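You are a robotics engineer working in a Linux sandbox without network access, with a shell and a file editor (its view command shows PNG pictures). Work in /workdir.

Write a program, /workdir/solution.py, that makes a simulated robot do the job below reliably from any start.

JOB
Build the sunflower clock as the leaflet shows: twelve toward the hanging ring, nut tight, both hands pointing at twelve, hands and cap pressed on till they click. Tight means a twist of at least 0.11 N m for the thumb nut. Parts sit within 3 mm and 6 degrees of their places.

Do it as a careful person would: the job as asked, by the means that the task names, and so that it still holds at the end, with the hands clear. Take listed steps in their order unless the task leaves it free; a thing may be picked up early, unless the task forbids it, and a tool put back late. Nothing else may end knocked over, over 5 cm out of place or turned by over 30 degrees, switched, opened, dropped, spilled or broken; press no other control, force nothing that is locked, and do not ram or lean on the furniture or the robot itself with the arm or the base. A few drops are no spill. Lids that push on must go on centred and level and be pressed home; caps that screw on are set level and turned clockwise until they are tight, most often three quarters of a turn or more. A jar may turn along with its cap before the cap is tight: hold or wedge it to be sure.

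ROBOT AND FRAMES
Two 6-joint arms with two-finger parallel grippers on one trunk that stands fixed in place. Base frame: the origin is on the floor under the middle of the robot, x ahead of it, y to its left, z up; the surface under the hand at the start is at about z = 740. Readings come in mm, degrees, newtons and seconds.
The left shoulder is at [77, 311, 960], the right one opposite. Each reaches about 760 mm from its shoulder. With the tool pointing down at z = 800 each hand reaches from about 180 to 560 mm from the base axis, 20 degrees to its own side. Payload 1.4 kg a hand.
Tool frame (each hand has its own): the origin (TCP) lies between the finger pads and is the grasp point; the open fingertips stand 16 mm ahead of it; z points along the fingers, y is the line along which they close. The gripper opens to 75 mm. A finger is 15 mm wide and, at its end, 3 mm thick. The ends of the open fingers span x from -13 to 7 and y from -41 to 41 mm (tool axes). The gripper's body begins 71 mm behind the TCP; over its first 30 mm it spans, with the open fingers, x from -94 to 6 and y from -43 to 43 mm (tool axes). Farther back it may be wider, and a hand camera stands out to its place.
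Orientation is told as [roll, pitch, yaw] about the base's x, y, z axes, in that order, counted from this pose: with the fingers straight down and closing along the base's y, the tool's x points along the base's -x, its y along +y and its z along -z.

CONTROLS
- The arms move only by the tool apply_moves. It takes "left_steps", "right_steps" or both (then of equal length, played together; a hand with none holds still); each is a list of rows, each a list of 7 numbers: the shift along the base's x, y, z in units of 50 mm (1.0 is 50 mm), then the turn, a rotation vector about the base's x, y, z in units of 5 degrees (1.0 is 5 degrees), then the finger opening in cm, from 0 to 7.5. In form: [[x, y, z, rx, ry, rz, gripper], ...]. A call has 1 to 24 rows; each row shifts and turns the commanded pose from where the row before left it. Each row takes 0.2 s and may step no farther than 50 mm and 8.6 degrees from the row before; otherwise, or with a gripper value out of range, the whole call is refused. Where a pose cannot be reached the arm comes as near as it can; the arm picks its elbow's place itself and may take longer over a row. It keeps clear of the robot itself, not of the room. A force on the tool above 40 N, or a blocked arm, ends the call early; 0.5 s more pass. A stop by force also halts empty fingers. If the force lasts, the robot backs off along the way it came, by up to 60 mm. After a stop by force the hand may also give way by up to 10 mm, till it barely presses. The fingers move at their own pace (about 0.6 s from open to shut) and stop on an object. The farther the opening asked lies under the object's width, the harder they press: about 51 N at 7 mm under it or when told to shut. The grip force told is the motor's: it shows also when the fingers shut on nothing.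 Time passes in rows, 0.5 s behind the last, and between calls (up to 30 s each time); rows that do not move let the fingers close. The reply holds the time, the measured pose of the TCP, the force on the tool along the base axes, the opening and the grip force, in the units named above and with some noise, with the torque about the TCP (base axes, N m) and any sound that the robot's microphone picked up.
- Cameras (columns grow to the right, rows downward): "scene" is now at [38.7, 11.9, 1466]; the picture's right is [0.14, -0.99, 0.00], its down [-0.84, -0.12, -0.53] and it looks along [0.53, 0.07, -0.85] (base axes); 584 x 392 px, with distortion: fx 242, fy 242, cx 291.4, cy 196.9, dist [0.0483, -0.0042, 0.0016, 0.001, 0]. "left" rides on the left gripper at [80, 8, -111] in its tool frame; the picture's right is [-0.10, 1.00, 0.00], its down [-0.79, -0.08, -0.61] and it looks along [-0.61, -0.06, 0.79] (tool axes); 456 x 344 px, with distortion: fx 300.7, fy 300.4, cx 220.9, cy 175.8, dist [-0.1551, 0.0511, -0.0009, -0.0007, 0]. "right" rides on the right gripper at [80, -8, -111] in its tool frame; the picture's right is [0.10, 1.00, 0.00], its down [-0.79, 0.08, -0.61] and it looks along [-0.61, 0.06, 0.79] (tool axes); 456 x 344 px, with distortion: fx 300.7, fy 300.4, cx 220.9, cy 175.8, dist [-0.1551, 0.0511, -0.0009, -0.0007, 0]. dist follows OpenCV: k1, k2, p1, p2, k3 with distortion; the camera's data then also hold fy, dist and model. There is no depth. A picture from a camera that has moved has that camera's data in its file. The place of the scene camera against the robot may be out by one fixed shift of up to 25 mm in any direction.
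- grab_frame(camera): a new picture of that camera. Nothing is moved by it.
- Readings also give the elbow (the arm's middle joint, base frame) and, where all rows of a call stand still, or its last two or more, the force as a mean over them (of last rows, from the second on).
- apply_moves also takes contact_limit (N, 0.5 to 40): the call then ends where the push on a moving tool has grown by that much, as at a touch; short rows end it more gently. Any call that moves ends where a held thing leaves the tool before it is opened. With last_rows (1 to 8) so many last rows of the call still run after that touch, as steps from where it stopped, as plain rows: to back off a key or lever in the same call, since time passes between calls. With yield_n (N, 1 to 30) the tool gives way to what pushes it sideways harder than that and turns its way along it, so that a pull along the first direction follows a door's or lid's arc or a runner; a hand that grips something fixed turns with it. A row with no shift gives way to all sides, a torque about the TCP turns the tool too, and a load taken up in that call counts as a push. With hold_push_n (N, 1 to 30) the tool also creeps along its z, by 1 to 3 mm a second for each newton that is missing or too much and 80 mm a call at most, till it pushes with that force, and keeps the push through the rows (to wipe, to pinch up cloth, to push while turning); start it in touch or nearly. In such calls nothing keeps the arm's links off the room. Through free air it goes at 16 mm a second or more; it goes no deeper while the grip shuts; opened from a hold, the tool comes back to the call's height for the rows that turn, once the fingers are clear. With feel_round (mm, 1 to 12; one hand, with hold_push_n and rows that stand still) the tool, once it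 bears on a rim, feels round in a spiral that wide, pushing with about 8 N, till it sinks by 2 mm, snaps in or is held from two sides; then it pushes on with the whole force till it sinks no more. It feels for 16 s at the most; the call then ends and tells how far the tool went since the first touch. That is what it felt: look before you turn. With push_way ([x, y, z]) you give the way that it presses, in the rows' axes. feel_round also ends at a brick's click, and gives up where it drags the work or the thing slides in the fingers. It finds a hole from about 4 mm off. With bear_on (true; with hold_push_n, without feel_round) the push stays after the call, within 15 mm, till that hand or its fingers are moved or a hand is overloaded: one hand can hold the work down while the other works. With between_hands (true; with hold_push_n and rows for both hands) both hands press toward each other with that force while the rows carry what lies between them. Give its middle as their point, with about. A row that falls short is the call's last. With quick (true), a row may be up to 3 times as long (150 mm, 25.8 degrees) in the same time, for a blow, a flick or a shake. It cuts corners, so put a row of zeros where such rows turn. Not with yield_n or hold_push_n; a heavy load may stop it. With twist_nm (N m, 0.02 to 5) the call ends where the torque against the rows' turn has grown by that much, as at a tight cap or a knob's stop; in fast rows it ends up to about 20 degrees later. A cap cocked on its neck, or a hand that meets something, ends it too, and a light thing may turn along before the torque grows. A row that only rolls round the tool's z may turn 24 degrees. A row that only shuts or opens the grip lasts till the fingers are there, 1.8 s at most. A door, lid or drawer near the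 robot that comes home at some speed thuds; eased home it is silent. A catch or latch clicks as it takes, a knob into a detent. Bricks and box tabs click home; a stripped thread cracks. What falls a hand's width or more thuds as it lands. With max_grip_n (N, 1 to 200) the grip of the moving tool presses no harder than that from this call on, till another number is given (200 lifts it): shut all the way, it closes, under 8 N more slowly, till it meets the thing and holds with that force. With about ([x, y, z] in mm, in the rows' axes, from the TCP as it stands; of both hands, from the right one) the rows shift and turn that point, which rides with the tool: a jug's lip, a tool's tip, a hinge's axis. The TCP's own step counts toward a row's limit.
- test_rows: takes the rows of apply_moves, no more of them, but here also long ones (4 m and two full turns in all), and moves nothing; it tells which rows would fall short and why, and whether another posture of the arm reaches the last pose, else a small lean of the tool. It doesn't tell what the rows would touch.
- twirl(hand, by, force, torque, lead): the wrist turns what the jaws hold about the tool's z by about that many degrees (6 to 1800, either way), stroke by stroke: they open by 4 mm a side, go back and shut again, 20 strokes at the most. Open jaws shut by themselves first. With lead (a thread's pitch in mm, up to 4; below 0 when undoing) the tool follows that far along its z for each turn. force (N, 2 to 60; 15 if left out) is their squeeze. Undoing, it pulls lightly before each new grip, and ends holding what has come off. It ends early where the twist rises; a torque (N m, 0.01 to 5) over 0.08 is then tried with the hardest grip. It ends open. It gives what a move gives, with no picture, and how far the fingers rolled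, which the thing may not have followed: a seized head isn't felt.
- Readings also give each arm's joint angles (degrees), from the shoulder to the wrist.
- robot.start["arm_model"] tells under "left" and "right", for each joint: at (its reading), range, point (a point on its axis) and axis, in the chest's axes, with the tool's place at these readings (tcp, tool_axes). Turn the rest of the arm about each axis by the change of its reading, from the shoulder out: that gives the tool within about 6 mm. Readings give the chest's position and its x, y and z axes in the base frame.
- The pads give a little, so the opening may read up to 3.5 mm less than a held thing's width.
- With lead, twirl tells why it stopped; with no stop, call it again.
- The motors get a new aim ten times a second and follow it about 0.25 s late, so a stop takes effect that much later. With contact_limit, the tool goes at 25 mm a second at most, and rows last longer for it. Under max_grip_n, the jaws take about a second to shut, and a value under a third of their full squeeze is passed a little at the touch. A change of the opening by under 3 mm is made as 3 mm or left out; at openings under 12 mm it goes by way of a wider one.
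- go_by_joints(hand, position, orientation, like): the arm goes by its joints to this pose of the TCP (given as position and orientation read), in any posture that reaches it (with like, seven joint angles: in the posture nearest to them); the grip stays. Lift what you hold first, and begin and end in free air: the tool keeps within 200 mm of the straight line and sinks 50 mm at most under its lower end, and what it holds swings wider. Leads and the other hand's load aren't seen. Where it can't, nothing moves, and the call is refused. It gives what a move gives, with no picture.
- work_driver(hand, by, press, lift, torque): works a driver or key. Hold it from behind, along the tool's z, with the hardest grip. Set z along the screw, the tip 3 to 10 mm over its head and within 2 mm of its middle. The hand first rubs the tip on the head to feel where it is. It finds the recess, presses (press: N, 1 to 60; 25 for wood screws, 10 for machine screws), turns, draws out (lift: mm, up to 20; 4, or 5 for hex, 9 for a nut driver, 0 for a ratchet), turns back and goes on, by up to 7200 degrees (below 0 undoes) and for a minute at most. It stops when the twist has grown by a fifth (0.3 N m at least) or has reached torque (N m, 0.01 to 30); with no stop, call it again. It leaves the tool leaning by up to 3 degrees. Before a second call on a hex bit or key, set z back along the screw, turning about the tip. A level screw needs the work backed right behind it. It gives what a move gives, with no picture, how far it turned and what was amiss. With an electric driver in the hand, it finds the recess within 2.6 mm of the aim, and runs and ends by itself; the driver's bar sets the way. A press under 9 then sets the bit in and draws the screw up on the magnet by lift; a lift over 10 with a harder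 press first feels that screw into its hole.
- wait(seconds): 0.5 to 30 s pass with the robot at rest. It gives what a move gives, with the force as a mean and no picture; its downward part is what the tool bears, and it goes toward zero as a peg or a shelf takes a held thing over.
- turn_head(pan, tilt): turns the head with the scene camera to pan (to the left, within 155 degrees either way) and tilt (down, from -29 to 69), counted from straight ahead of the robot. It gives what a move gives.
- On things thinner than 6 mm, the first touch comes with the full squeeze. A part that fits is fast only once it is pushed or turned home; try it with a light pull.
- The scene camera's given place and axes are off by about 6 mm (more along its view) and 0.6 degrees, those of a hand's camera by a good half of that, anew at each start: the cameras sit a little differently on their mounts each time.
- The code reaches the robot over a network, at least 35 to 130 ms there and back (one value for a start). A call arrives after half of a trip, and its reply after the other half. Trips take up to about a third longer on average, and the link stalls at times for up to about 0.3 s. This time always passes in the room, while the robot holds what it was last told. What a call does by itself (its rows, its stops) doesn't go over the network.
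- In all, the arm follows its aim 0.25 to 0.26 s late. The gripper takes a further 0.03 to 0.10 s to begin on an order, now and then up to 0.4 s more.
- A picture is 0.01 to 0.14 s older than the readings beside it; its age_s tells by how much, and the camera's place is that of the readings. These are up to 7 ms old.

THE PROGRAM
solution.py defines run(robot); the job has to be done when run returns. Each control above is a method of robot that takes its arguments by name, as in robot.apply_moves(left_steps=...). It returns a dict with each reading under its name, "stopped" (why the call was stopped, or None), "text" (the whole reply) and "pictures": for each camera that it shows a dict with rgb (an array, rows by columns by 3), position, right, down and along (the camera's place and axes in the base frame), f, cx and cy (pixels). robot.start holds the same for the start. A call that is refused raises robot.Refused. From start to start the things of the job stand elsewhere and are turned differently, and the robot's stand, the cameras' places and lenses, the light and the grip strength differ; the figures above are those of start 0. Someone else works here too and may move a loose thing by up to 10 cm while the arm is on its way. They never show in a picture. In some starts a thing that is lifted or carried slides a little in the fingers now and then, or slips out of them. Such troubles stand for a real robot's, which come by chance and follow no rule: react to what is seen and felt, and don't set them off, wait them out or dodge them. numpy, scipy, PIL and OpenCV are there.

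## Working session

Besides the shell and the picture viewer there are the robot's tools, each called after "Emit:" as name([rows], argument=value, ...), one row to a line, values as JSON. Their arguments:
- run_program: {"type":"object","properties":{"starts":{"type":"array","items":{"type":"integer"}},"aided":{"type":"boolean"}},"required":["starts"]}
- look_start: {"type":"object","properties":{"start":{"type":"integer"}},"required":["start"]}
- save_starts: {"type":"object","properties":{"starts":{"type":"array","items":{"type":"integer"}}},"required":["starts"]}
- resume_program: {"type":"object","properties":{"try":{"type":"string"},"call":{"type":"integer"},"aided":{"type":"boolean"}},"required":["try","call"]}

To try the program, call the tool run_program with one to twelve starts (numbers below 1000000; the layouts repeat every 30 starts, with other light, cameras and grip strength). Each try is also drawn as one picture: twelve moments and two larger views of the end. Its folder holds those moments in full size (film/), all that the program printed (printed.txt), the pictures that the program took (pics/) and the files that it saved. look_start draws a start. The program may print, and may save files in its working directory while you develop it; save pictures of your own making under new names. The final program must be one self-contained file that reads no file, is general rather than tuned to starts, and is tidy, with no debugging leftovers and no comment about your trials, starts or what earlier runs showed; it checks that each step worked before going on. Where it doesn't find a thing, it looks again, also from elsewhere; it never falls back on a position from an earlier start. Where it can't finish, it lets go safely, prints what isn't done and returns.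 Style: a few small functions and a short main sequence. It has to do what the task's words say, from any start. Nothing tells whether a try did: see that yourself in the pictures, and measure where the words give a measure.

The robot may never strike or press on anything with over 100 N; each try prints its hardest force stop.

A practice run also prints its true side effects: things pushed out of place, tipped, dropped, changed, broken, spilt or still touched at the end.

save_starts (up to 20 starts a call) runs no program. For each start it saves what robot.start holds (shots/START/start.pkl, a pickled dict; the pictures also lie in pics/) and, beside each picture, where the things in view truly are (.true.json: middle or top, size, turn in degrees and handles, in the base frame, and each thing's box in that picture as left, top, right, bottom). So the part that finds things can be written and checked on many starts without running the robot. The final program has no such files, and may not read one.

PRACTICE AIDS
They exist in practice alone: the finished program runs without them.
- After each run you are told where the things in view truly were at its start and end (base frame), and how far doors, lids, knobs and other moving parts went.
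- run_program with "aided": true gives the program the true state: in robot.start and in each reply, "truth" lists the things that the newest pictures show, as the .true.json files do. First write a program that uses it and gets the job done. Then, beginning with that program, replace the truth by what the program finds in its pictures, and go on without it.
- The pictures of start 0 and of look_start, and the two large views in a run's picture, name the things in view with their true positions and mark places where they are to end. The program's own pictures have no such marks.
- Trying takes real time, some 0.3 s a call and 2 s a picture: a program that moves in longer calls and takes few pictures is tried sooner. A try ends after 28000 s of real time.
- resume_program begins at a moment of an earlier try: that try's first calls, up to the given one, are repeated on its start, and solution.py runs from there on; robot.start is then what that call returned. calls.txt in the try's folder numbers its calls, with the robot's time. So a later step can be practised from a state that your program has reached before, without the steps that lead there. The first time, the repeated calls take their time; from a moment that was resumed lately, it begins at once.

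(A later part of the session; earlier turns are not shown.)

View /tmp/m0.png

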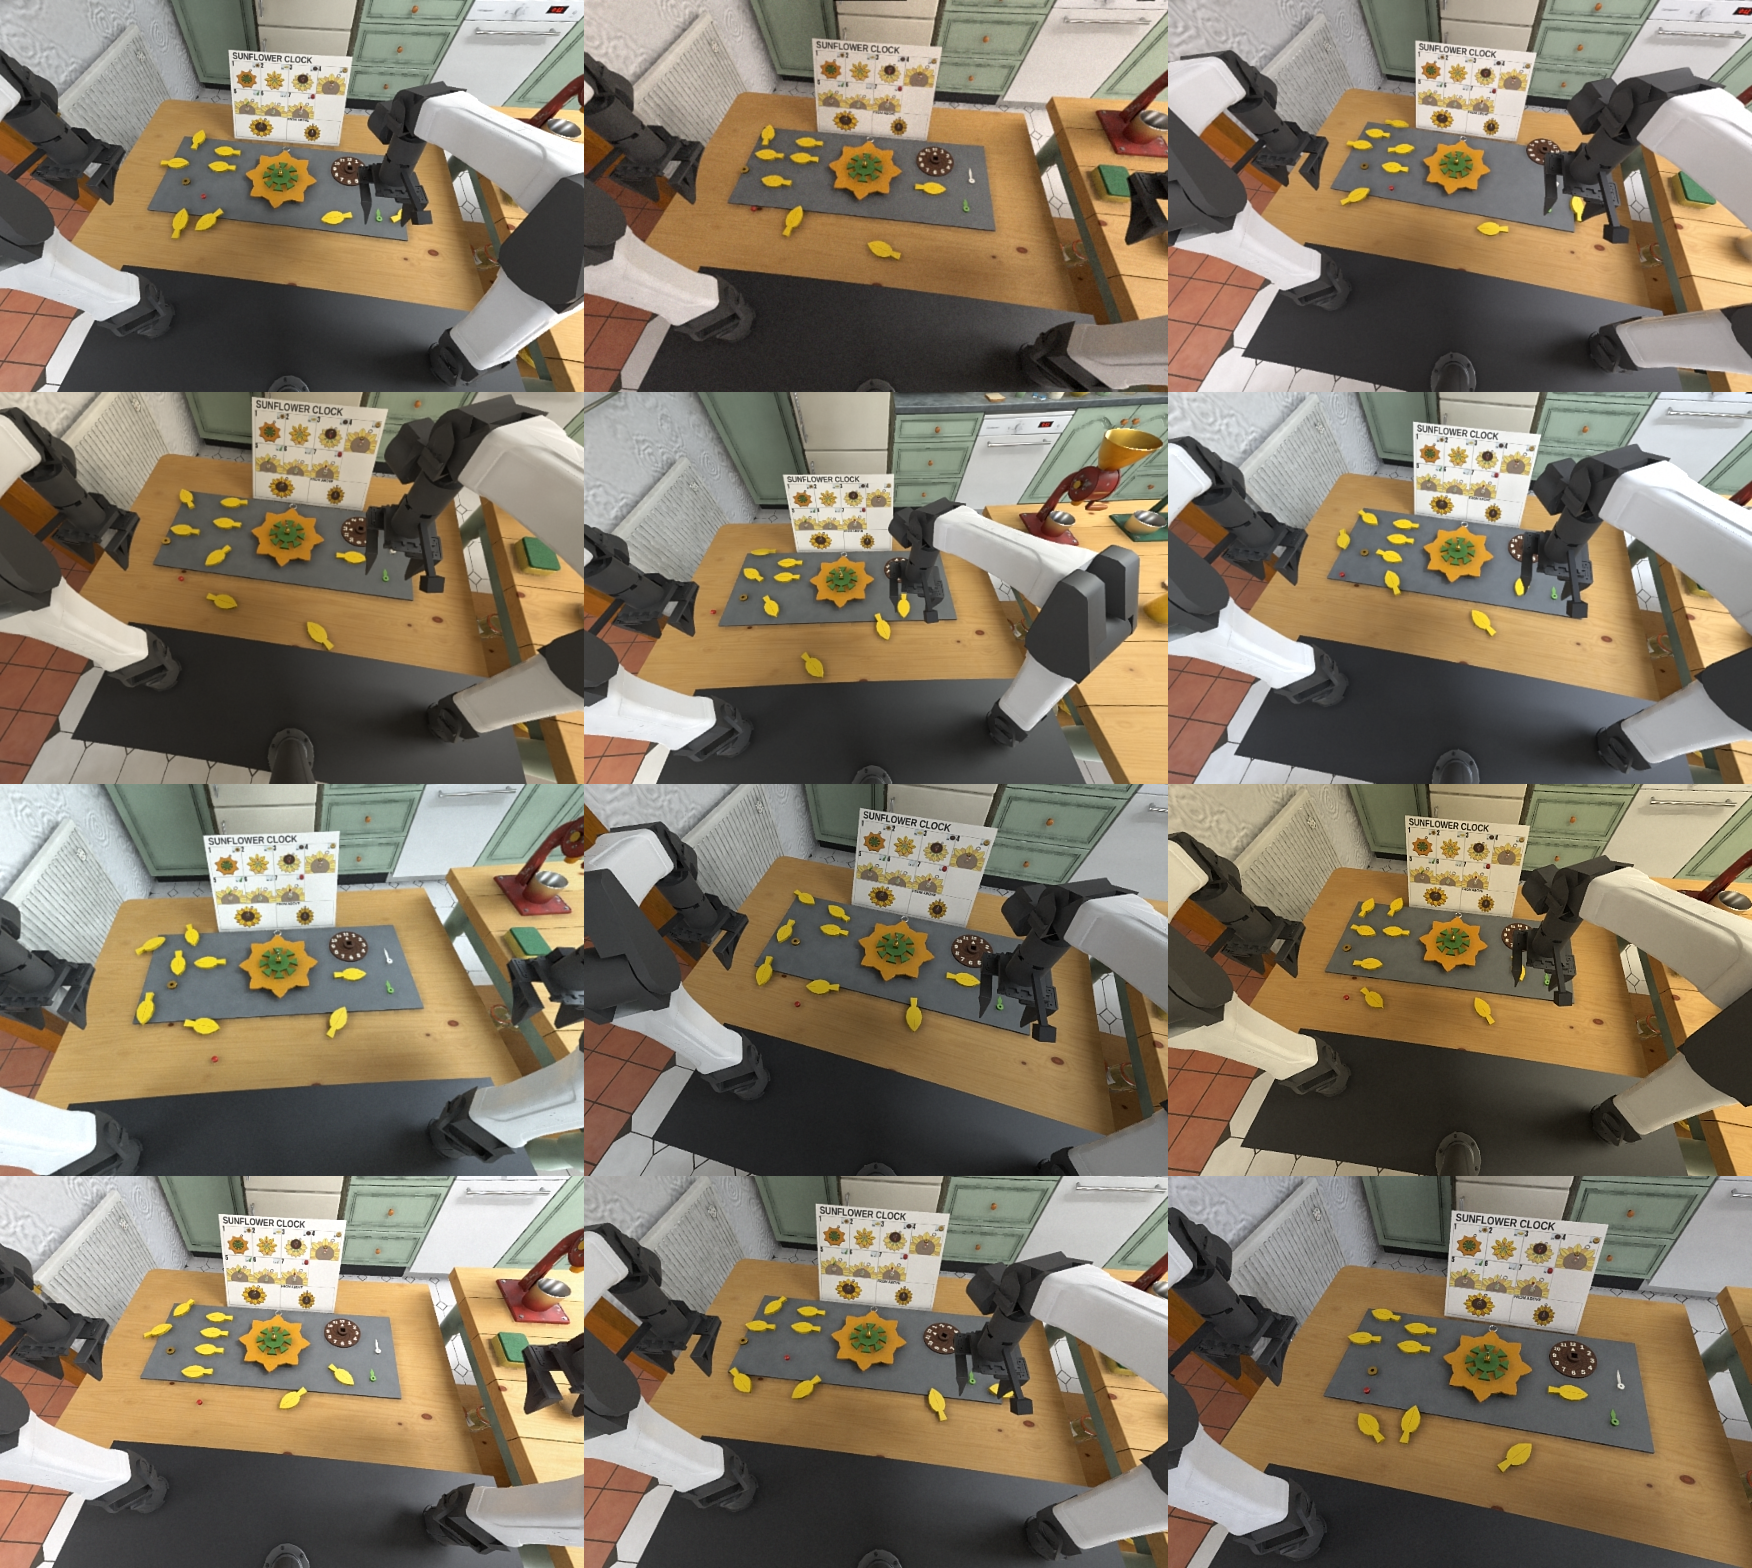

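```bash
cd /workdir; mkdir -p dev; cat > solution.py <<'E'
import numpy as np, pickle, time
from scipy.spatial.transform import Rotation as Rot
R0=np.diag([-1.,1,-1])
def RR(o): return Rot.from_euler('xyz',o,degrees=True).as_matrix()@R0
LOG=[]
def run(robot):
    st=robot.start
    cmd={h:[np.array(st[h+'_position'],float),RR(st[h+'_orientation'])] for h in('left','right')}
    def go(h,p,o,g=7.5,**kw):
        R=RR(o); p=np.array(p,float)
        dp=p-cmd[h][0]; dr=Rot.from_matrix(R@cmd[h][1].T).as_rotvec(degrees=True)
        n=int(max(np.linalg.norm(dp)/30,np.linalg.norm(dr)/7))+1
        rows=[list(dp/n/50)+list(dr/n/5)+[g]]*n
        while rows:
            r=robot.apply_moves(**{h+'_steps':rows[:24]},**kw); rows=rows[24:]
        cmd[h]=[p,R]
        print('go',h,p,o,'->',r[h+'_position'],r[h+'_orientation'],r[h+'_wrist_force'],r['stopped'],list(r.get('pictures',{})),r['t'])
        return r
    def snap(c,tag):
        r=robot.grab_frame(camera=c); LOG.append((tag,r)); return r
    r=go('right',[350,-300,950],[0,0,0]); print(r['text']); print(r.keys())
    r=snap('scene','s'); print(r['text']); print(r.keys())
    # leaflet
    for y in (170,40):
        for z in (1000,900):
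            go('left',[640,y,z],[0,-35,0]); snap('left','leaf')
    go('left',[560,105,950],[0,0,0]); snap('left','back')
    go('left',[560,105,880],[0,0,0]); snap('left','back')
    go('left',[555,105,900],[0,30,0]); snap('left','back')
    go('left',[555,105,870],[0,0,-45]); snap('left','back')
    go('left',[555,105,870],[0,0,-90]); snap('left','back')
    go('left',[500,105,870],[0,-30,0]); snap('left','back')
    go('left',[585,329,850],[0,0,0]); snap('left','petal')
    go('left',[585,329,790],[0,0,0]); snap('left','petal')
    go('left',[505,435,790],[0,0,0]); snap('left','nut')
    go('left',[318,311,790],[0,0,0]); snap('left','cap')
    go('left',[318,311,790],[0,0,0],g=0); snap('left','shut')
    go('left',[300,400,950],[0,0,0])
    go('right',[630,-135,850],[0,0,0]); snap('right','face')
    go('right',[630,-135,800],[0,0,0]); snap('right','face')
    go('right',[581,-255,790],[0,0,0]); snap('right','min')
    go('right',[461,-230,790],[0,0,0]); snap('right','hour')
    go('right',[461,-230,790],[0,0,0],g=2); snap('right','hour')
    go('right',[350,-300,950],[0,0,0])
    pickle.dump(LOG,open('log.pkl','wb'))
E
```

```text
(no output)
```

Emit:
run_program(starts=[9], aided=true)

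```text
start 9: the program ran to its end; ended at 42 s after 44 calls; force stops 0; side effects: none; picture: runs/004_start9/film.png
truly, at the start (base frame, mm): clock back middle [567.0, 105.0, 794.0], turned -90.0 degrees; wooden petal middle [420.0, 345.0, 754.0], turned 95.0 degrees; wooden petal middle [510.0, 329.0, 754.0], turned 90.0 degrees; wooden petal middle [585.0, 329.0, 754.0], turned 90.0 degrees; wooden petal middle [660.0, 329.0, 754.0], turned 90.0 degrees; wooden petal middle [353.0, 23.0, 750.0], turned 132.0 degrees; wooden petal middle [449.0, -129.0, 754.0], turned -130.0 degrees; wooden petal middle [578.0, 533.0, 753.0], turned -61.0 degrees; wooden petal middle [694.0, 476.0, 754.0], turned 153.0 degrees; seed face middle [630.0, -135.0, 758.0], turned -90.0 degrees; thumb nut middle [495.0, 459.0, 753.0], turned 72.0 degrees; hour hand middle [461.0, -230.0, 753.0], turned -90.0 degrees; minute hand middle [581.0, -255.0, 753.0], turned -90.0 degrees; end cap middle [318.0, 311.0, 746.0], turned 141.0 degrees; coffee bean beaker middle [340.0, -650.0, 920.0], turned 90.0 degrees; sponge middle [485.0, -555.0, 896.0]
truly, at the end (base frame, mm): clock back middle [567.0, 105.0, 794.0], turned -91.0 degrees; wooden petal middle [389.0, 299.0, 754.0], turned 131.0 degrees; wooden petal middle [510.0, 329.0, 754.0], turned 90.0 degrees; wooden petal middle [588.0, 328.0, 754.0], turned 93.0 degrees; wooden petal middle [660.0, 329.0, 754.0], turned 90.0 degrees; wooden petal middle [353.0, 23.0, 750.0], turned 132.0 degrees; wooden petal middle [449.0, -129.0, 754.0], turned -130.0 degrees; wooden petal middle [575.0, 567.0, 745.0], turned -47.0 degrees; wooden petal middle [694.0, 476.0, 754.0], turned 153.0 degrees; seed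 face middle [630.0, -135.0, 758.0], turned -90.0 degrees; thumb nut middle [495.0, 459.0, 753.0], turned 72.0 degrees; hour hand middle [461.0, -230.0, 753.0], turned -90.0 degrees; minute hand middle [581.0, -255.0, 753.0], turned -90.0 degrees; end cap middle [318.0, 311.0, 746.0], turned 141.0 degrees; coffee bean beaker middle [340.0, -650.0, 920.0], turned 90.0 degrees; sponge middle [485.0, -555.0, 896.0]
_keys(['stopped', 'text', 'taken', 'truth', 'pictures'])
go left [ 640.  170. 1000.] [0, -35, 0] -> [600.9, 200.0, 1006.4] [-0.8, -32.7, -0.4] [-2.9, 1.3, -0.3] None [] 5.8
go left [640. 170. 900.] [0, -35, 0] -> [589.6, 202.1, 883.1] [0.4, -27.5, -0.7] [8.9, -1.6, 0.2] None [] 7.3
go left [ 640.   40. 1000.] [0, -35, 0] -> [599.7, 120.2, 969.1] [-1.3, -32.8, -0.2] [-4.8, 1.5, -0.7] None [] 9.0
go left [640.  40. 900.] [0, -35, 0] -> [588.1, 124.4, 842.5] [0.9, -27.7, -1.1] [9.1, -2.7, 0.0] None [] 10.4
go left [560. 105. 950.] [0, 0, 0] -> [560.1, 157.1, 899.2] [-0.3, -14.6, 0.4] [-2.1, -1.1, 1.2] None [] 12.0
go left [560. 105. 880.] [0, 0, 0] -> [541.1, 162.6, 805.0] [1.6, -8.4, 0.0] [9.6, -3.3, -0.8] None [] 13.3
go left [555. 105. 900.] [0, 30, 0] -> [562.8, 154.0, 835.3] [-0.5, -10.7, 0.1] [-2.5, -0.9, 1.7] None [] 14.3
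go left [555. 105. 870.] [0, 0, -45] -> [545.4, 160.6, 789.9] [-1.9, -34.6, -41.5] [4.3, -0.1, 4.5] None [] 16.6
go left [555. 105. 870.] [0, 0, -90] -> [560.9, 155.4, 799.3] [3.1, -36.4, -90.0] [-7.8, -0.6, 1.6] None [] 18.6
go left [500. 105. 870.] [0, -30, 0] -> [499.1, 155.2, 792.8] [1.8, -66.3, -4.4] [1.9, 0.4, 2.8] None [] 22.1
go left [585. 329. 850.] [0, 0, 0] -> [590.6, 386.8, 783.2] [1.1, -40.5, 0.9] [-5.8, -0.1, 2.2] None [] 24.6
go left [585. 329. 790.] [0, 0, 0] -> [617.3, 388.6, 760.3] [1.5, -45.8, -1.2] [-4.1, -0.8, 7.7] None [] 25.8
go left [505. 435. 790.] [0, 0, 0] -> [554.5, 506.9, 761.0] [3.6, -49.1, -1.3] [3.3, 0.9, 7.1] None [] 27.5
go left [318. 311. 790.] [0, 0, 0] -> [379.9, 374.9, 755.6] [2.0, -53.4, -3.6] [-0.5, 1.1, 12.3] None [] 29.8
go left [318. 311. 790.] [0, 0, 0] -> [379.4, 382.8, 755.8] [6.2, -52.9, -5.2] [1.3, 1.8, 11.8] None [] 31.0
go left [300. 400. 950.] [0, 0, 0] -> [346.7, 387.4, 752.7] [2.9, -45.3, -1.4] [3.1, -0.7, -0.2] None [] 32.1
go right [ 630. -135.  850.] [0, 0, 0] -> [511.2, -206.5, 888.3] [0.2, 0.1, 0.2] [7.8, 0.6, 1.9] None [] 34.4
go right [ 630. -135.  800.] [0, 0, 0] -> [504.2, -207.4, 844.3] [0.0, 1.0, 0.1] [2.2, 0.5, 0.7] None [] 35.4
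go right [ 581. -255.  790.] [0, 0, 0] -> [454.9, -320.6, 821.5] [0.2, 2.3, -1.6] [6.9, -0.8, -1.7] None [] 37.1
go right [ 461. -230.  790.] [0, 0, 0] -> [336.0, -300.6, 828.6] [0.2, 1.9, 0.3] [4.0, -1.2, -0.8] None [] 38.8
go right [ 461. -230.  790.] [0, 0, 0] -> [339.2, -300.2, 827.4] [0.2, 1.0, 0.2] [5.3, 0.1, 0.5] None [] 40.0
go right [ 350. -300.  950.] [0, 0, 0] -> [234.7, -368.7, 984.4] [-0.2, -0.9, -1.4] [-0.5, 1.6, -1.8] None [] 42.1
```

```bash
cd /workdir; head -c 3500 runs/004_start9/printed.txt; ls runs/004_start9 runs/004_start9/pics | head -40; head -20 runs/004_start9/calls.txt
```

```text
go right [ 350. -300.  950.] [0, 0, 0] -> [342.4, -301.5, 951.4] [0.2, 1.2, 0.8] [-3.5, 0.2, -0.9] None [] 2.1
t: 2.1
left_position: [260.6, 463.1, 999.9]
left_orientation: [0.5, 0.6, 0.6]
left_wrist_force: [0.4, 0.8, 0.3]
left_ft_torque: [0.01, 0.01, -0.02]
left_width: 75.1
left_finger_force: 0.0
left_joint angles: [-33.3, 5.1, 0.0, 94.9, 80.2, 90.8, -32.7]
left_elbow: [96.2, 324.0, 1222.9]
right_position: [342.4, -301.5, 951.4]
right_orientation: [0.2, 1.2, 0.8]
right_wrist_force: [-3.5, 0.2, -0.9]
right_ft_torque: [0.04, 0.04, 0.08]
right_width: 75.1
right_finger_force: 0.1
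right_joint angles: [-0.2, 13.3, 0.0, 96.5, 71.5, 89.8, -1.1]
right_elbow: [141.0, -299.9, 1217.0]
right joints allow a turn about the tool's z of: [120.0, -120.0]
chest position: [-0.2, 0.1, 960.0]
chest axes: [[1.0, 0.0, 0.0], [0.0, 1.0, 0.0], [0.0, 0.0, 1.0]]
head pan, tilt: [4.9, 60.0]
dict_keys(['stopped', 'text', 't', 'left_position', 'left_orientation', 'left_wrist_force', 'left_ft_torque', 'left_width', 'left_finger_force', 'left_joint angles', 'left_elbow', 'right_position', 'right_orientation', 'right_wrist_force', 'right_ft_torque', 'right_width', 'right_finger_force', 'right_joint angles', 'right_elbow', "right joints allow a turn about the tool's z of", 'chest position', 'chest axes', 'head pan, tilt', 'truth', 'pictures'])
taken
dict_keys(['stopped', 'text', 'taken', 'truth', 'pictures'])
go left [ 640.  170. 1000.] [0, -35, 0] -> [600.9, 200.0, 1006.4] [-0.8, -32.7, -0.4] [-2.9, 1.3, -0.3] None [] 5.8
go left [640. 170. 900.] [0, -35, 0] -> [589.6, 202.1, 883.1] [0.4, -27.5, -0.7] [8.9, -1.6, 0.2] None [] 7.3
go left [ 640.   40. 1000.] [0, -35, 0] -> [599.7, 120.2, 969.1] [-1.3, -32.8, -0.2] [-4.8, 1.5, -0.7] None [] 9.0
go left [640.  40. 900.] [0, -35, 0] -> [588.1, 124.4, 842.5] [0.9, -27.7, -1.1] [9.1, -2.7, 0.0] None [] 10.4
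go left [560. 105. 950.] [0, 0, 0] -> [560.1, 157.1, 899.2] [-0.3, -14.6, 0.4] [-2.1, -1.1, 1.2] None [] 12.0
go left [560. 105. 880.] [0, 0, 0] -> [541.1, 162.6, 805.0] [1.6, -8.4, 0.0] [9.6, -3.3, -0.8] None [] 13.3
go left [555. 105. 900.] [0, 30, 0] -> [562.8, 154.0, 835.3] [-0.5, -10.7, 0.1] [-2.5, -0.9, 1.7] None [] 14.3
go left [555. 105. 870.] [0, 0, -45] -> [545.4, 160.6, 789.9] [-1.9, -34.6, -41.5] [4.3, -0.1, 4.5] None [] 16.6
go left [555. 105. 870.] [0, 0, -90] -> [560.9, 155.4, 799.3] [3.1, -36.4, -90.0] [-7.8, -0.6, 1.6] None [] 18.6
go left [500. 105. 870.] [0, -30, 0] -> [499.1, 155.2, 792.8] [1.8, -66.3, -4.4] [1.9, 0.4, 2.8] None [] 22.1
go left [585. 329. 850.] [0, 0, 0] -> [590.6, 386.8, 783.2] [1.1, -40.5, 0.9] [-5.8, -0.1, 2.2] None [] 24.6
go left [585. 329. 790.] [0, 0, 0] -> [617.3, 388.6, 760.3] [1.5, -45.8, -1.2] [-4.1, -0.8, 7.7] None [] 25.8
go left [505. 435. 790.] [0, 0, 0] -> [554.5, 506.9, 761.0] [3.6, -49.1, -1.3] [3.3, 0.9, 7.1] None [] 27.5
go left [318. 311. 790.] [0, 0, 0] -> [379.9, 374.9, 755.6] [2.0, -53.4, -3.6] [-0.5, 1.1, 12.3] None [] 29.8
go left [318. 311. 790.] [0, 0, 0] -> [379.4, 382.8, 755.8] [6.2, -52.9, -5.2] [1.3, 1.8, 11.8] None [] 31.0
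go left [300. 400. 950.] [0, 0, 0] -> [346.7, 387.4, 752.7] [2.9, -45.3, -1.4] [3.1, -0.7, -0.2] None [] 32.1
go right [ 630. -135.  850.] [0, 0, 0] -> [511.2, -206.5, 888.3] [0.2, 0.1, 0.2] [7.8, 0.6, 1.9] None [] 34.4
go right [ 630. -135.  800.] [0, 0, 0] -> [504.2, -207.4, 844.3] [0.0, 1.0, 0.1] [2.2, 0.5, 0.7] None [] 35.4
go right [ 581. -255.  790.] [0, 0, 0] -> [454.9, -320.6, 821.5] [0.2, 2.3, -1.6] [6.9, -0.8, -1.7] None [] 3runs/004_start9:
calls.txt
film
film.png
log.pkl
pics
printed.txt
solution.py

runs/004_start9/pics:
000_left.json
000_left.png
000_right.json
000_right.png
000_scene.json
000_scene.png
002_scene.json
002_scene.png
004_left.json
004_left.png
007_left.json
007_left.png
009_left.json
009_left.png
011_left.json
011_left.png
013_left.json
013_left.png
016_left.json
016_left.png
018_left.json
018_left.png
020_left.json
020_left.png
023_left.json
023_left.png
025_left.json
025_left.png
028_left.json
028_left.png
1 2.1 s apply_moves
2 2.1 s grab_frame
3 5.8 s apply_moves
4 5.9 s grab_frame
5 7.3 s apply_moves
6 7.4 s grab_frame
7 9.0 s apply_moves
8 9.1 s grab_frame
9 10.4 s apply_moves
10 10.5 s grab_frame
11 12.0 s apply_moves
12 12.1 s grab_frame
13 13.3 s apply_moves
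14 13.3 s grab_frame
15 14.3 s apply_moves
16 14.4 s grab_frame
17 16.6 s apply_moves
18 16.7 s grab_frame
19 18.6 s apply_moves
20 18.7 s grab_frame
```

View /workdir/runs/004_start9/film.png

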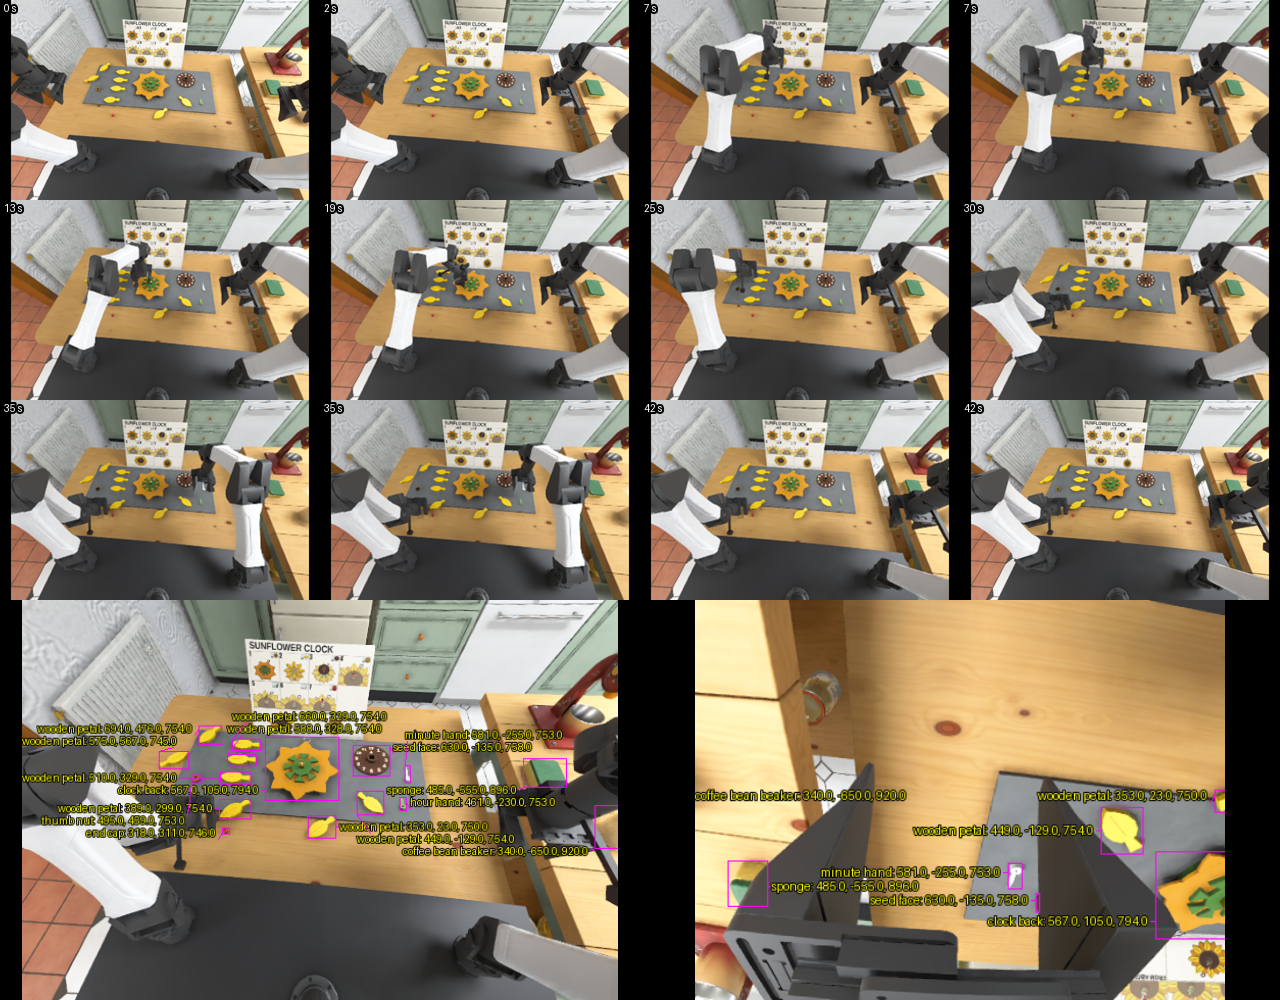

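```bash
cd /workdir; cat > dev/mont.py <<'E'
import sys,cv2,numpy as np
# mont.py out cols scale [r] files...
out,cols,sc=sys.argv[1],int(sys.argv[2]),float(sys.argv[3]); fs=sys.argv[4:]
rot=fs[0]=='r'
if rot: fs=fs[1:]
ims=[]
for f in fs:
    im=cv2.imread(f)
    if rot: im=im[::-1,::-1]
    im=cv2.resize(im,None,fx=sc,fy=sc,interpolation=cv2.INTER_CUBIC if sc>=1 else cv2.INTER_AREA)
    cv2.putText(im,f.split('/')[-1][:-4],(4,14),0,0.5,(255,0,255),1); ims.append(im)
H=max(i.shape[0] for i in ims);W=max(i.shape[1] for i in ims)
rows=(len(ims)+cols-1)//cols
M=np.zeros((rows*H,cols*W,3),np.uint8)
for k,i in enumerate(ims): M[k//cols*H:k//cols*H+i.shape[0],k%cols*W:k%cols*W+i.shape[1]]=i
cv2.imwrite(out,M)
E
cd runs/004_start9/pics; ls *.png | tr '\n' ' '; python3 ../../../dev/mont.py /tmp/a.png 2 2 r 004_left.png 009_left.png 013_left.png 016_left.png
```

```text
000_left.png 000_right.png 000_scene.png 002_scene.png 004_left.png 007_left.png 009_left.png 011_left.png 013_left.png 016_left.png 018_left.png 020_left.png 023_left.png 025_left.png 028_left.png 030_left.png 032_left.png 035_left.png 037_left.png 040_right.png 043_right.png 045_right.png 047_right.png 049_right.png 
```

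View /tmp/a.png

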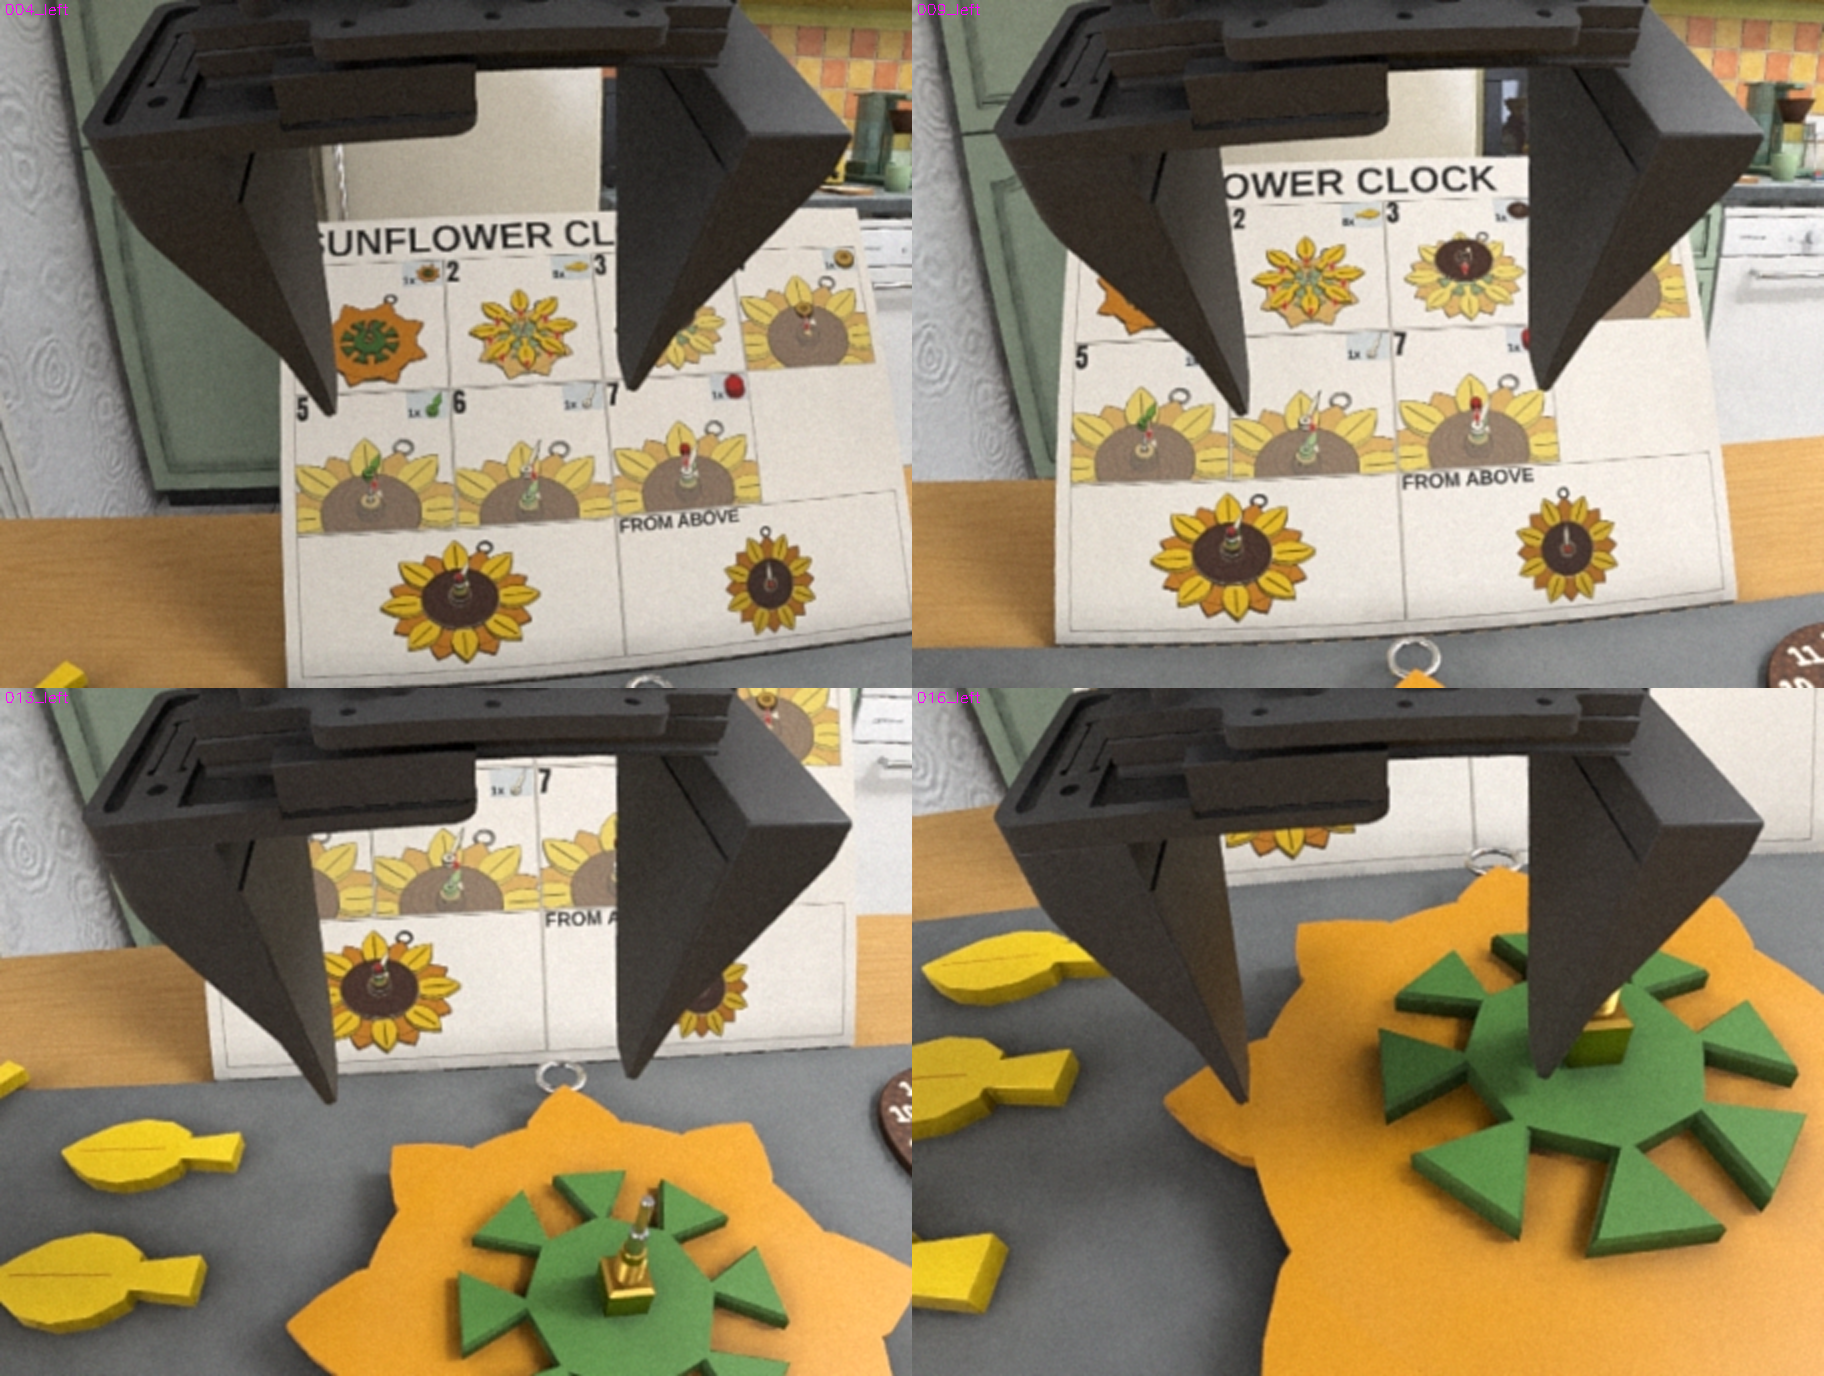

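```bash
cd /workdir/runs/004_start9/pics; python3 ../../../dev/mont.py /tmp/a.png 3 1.35 r 018_left.png 020_left.png 023_left.png 025_left.png 028_left.png 035_left.png 040_right.png 045_right.png 049_right.png
```

```text
(no output)
```

View /tmp/a.png

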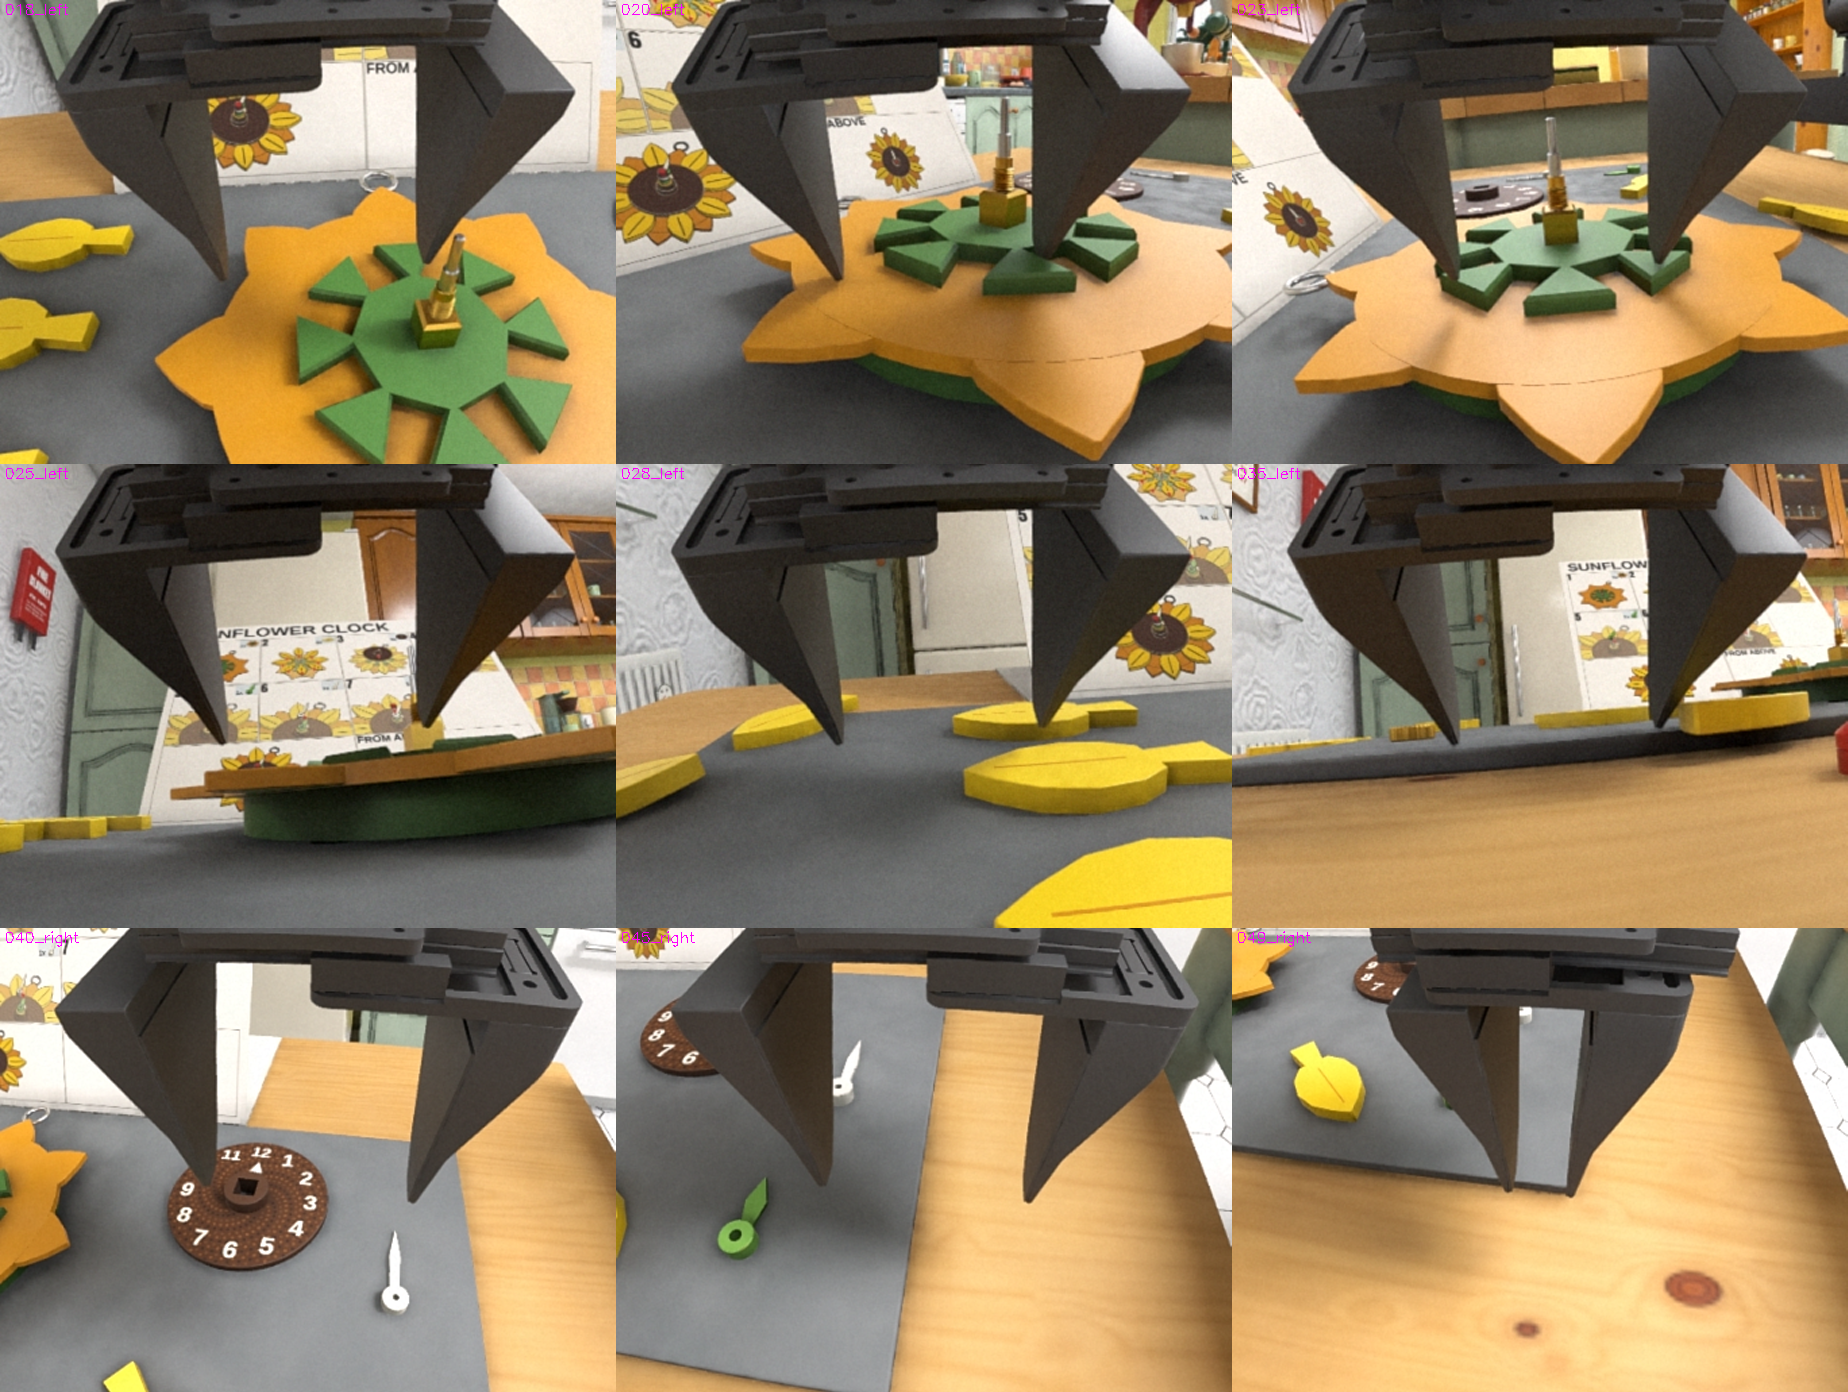

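```bash
cd /workdir; cat > dev/kin0.py <<'E'
import pickle,numpy as np
from scipy.spatial.transform import Rotation as Rot
np.set_printoptions(precision=3,suppress=True,linewidth=150)
for s in (0,1,9):
  d=pickle.load(open(f'shots/{s}/start.pkl','rb'))
  for h in('left','right'):
    m=d['arm_model'][h]
    P=np.array(m['point']);A=np.array(m['axis']);at=np.array(m['at']);t=np.array(m['tcp']);T=np.array(m['tool_axes']).T
    goal=np.array([0,0,0,90,90,90,0.])
    for j in range(7):
        if j==2: continue
        R=Rot.from_rotvec(A[j]/np.linalg.norm(A[j])*np.radians(goal[j]-at[j])).as_matrix()
        P[j+1:]=(P[j+1:]-P[j])@R.T+P[j]; A[j+1:]=A[j+1:]@R.T; t=R@(t-P[j])+P[j]; T=R@T
    print(s,h); print(np.hstack([P,A])[[0,1,3,4,5,6]]); print(t,T.T.ravel())
E
python3 dev/kin0.py | head -36; python3 - <<'E'
import pickle
L=pickle.load(open('/workdir/runs/004_start9/log.pkl','rb'))
t,r=L[5]; print(r['text'],r['taken'],{k:v for k,v in r['pictures']['left'].items() if k!='rgb'}); print(r['truth'])
E
```

```text
0 left
[[ 60.    300.    -40.9     0.      0.     -1.   ]
 [ 79.998 299.991  -0.     -0.      1.      0.   ]
 [ 80.034 299.998 264.026  -0.      1.     -0.   ]
 [325.02  299.945 324.013  -0.      1.     -0.   ]
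 [364.461 299.963 250.027   1.      0.      0.   ]
 [325.011 300.029 214.707  -0.     -0.      1.   ]]
[281.015 300.028  83.692] [-1.  0. -0.  0.  1.  0.  0.  0. -1.]
0 right
[[  60.    -300.     -40.9      0.       0.       1.   ]
 [  79.953 -299.977    0.      -0.       1.       0.   ]
 [  79.963 -299.991  264.018   -0.       1.      -0.   ]
 [ 325.009 -299.954  324.038   -0.       1.      -0.   ]
 [ 364.522 -299.949  250.      -1.      -0.      -0.   ]
 [ 324.998 -300.007  214.734    0.      -0.      -1.   ]]
[ 281.022 -300.023   83.749] [-1. -0. -0. -0.  1. -0.  0. -0. -1.]
1 left
[[ 60.    300.    -40.9     0.      0.     -1.   ]
 [ 79.969 300.      0.     -0.      1.      0.   ]
 [ 79.966 299.988 264.003  -0.      1.      0.   ]
 [324.978 299.941 324.032  -0.      1.      0.   ]
 [364.525 300.025 250.067   1.      0.      0.   ]
 [324.943 300.001 214.725  -0.     -0.      1.   ]]
[280.936 300.04   83.674] [-1. -0. -0. -0.  1.  0.  0.  0. -1.]
1 right
[[  60.    -300.     -40.9      0.       0.       1.   ]
 [  79.972 -300.019    0.       0.       1.       0.   ]
 [  80.012 -299.953  264.005    0.       1.       0.   ]
 [ 324.922 -299.995  323.984    0.       1.       0.   ]
 [ 364.531 -300.034  250.003   -1.       0.      -0.   ]
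 [ 324.979 -300.011  214.682    0.       0.      -1.   ]]
[ 280.987 -300.047   83.68 ] [-1.  0. -0.  0.  1. -0.  0.  0. -1.]
9 left
[[ 60.    300.    -40.9     0.      0.     -1.   ]
 [ 79.997 300.022   0.     -0.      1.      0.   ]
 [ 79.99  300.009 264.032  -0.      1.     -0.   ]
taken  {'position': array([452.7, 164.6, 986.6]), 'right': array([0.0883, 0.9959, 0.0217]), 'down': array([ 0.6097, -0.0713,  0.7895]), 'along': array([ 0.7877, -0.0564, -0.6134]), 'f': 300.7, 'cx': 220.9, 'cy': 175.8, 'fy': 300.4, 'dist': array([-0.1551,  0.0511, -0.0009, -0.0007,  0.    ]), 'model': 'radial', 'age_s': 0.049}
[{'name': 'clock back', 'centre': [567.0, 105.0, 794.0], 'size': [250.0, 274.0, 90.0], 'yaw': -90.0, 'tilt': 0, 'foot_top_z': [749.0, 839.0]}, {'name': 'wooden petal', 'centre': [420.0, 345.0, 754.0], 'size': [100.0, 45.0, 10.0], 'yaw': 95.0, 'tilt': 0, 'foot_top_z': [749.0, 759.0]}, {'name': 'wooden petal', 'centre': [510.0, 329.0, 754.0], 'size': [100.0, 45.0, 10.0], 'yaw': 90.0, 'tilt': 0, 'foot_top_z': [749.0, 759.0]}, {'name': 'wooden petal', 'centre': [585.0, 329.0, 754.0], 'size': [100.0, 45.0, 10.0], 'yaw': 90.0, 'tilt': 0, 'foot_top_z': [749.0, 759.0]}, {'name': 'wooden petal', 'centre': [660.0, 329.0, 754.0], 'size': [100.0, 45.0, 10.0], 'yaw': 90.0, 'tilt': 0, 'foot_top_z': [749.0, 759.0]}, {'name': 'wooden petal', 'centre': [353.0, 23.0, 750.0], 'size': [100.0, 45.0, 10.0], 'yaw': 132.0, 'tilt': 8, 'foot_top_z': [738.0, 761.0]}, {'name': 'wooden petal', 'centre': [449.0, -129.0, 754.0], 'size': [100.0, 45.0, 10.0], 'yaw': -130.0, 'tilt': 0, 'foot_top_z': [749.0, 759.0]}, {'name': 'wooden petal', 'centre': [578.0, 533.0, 753.0], 'size': [100.0, 45.0, 10.0], 'yaw': -61.0, 'tilt': 9, 'foot_top_z': [739.0, 767.0]}, {'name': 'wooden petal', 'centre': [694.0, 476.0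, 754.0], 'size': [100.0, 45.0, 10.0], 'yaw': 153.0, 'tilt': 0, 'foot_top_z': [749.0, 759.0]}, {'name': 'seed face', 'centre': [630.0, -135.0, 758.0], 'size': [132.0, 132.0, 18.0], 'yaw': -90.0, 'tilt': 0, 'foot_top_z': [749.0, 767.0]}, {'name': 'thumb nut', 'centre': [495.0, 459.0, 753.0], 'size': [28.0, 28.0, 9.0], 'yaw': 72.0, 'tilt': 0, 'foot_top_z': [749.0, 758.0]}, {'name': 'hour hand', 'centre': [461.0, -230.0, 753.0], 'size': [18.0, 49.0, 9.0], 'yaw': -90.0, 'tilt': 0, 'foot_top_z': [749.0, 758.0]}, {'name': 'minute hand', 'centre': [581.0, -255.0, 753.0], 'size': [18.0, 69.0, 9.0], 'yaw': -90.0, 'tilt': 0, 'foot_top_z': [749.0, 758.0]}, {'name': 'end cap', 'centre': [318.0, 311.0, 746.0], 'size': [15.0, 15.0, 12.0], 'yaw': 141.0, 'tilt': 0, 'foot_top_z': [740.0, 752.0]}, {'name': 'sunflower clock parts board', 'centre': [555.0, 105.0, 744.0], 'size': [840.0, 340.0, 9.0], 'yaw': -90.0, 'tilt': 0, 'foot_top_z': [740.0, 749.0]}, {'name': 'sunflower clock leaflet', 'centre': [827.0, 105.0, 873.0], 'size': [420.0, 193.0, 265.0], 'yaw': -90.0, 'tilt': 0, 'foot_top_z': [740.0, 1005.0]}]
```

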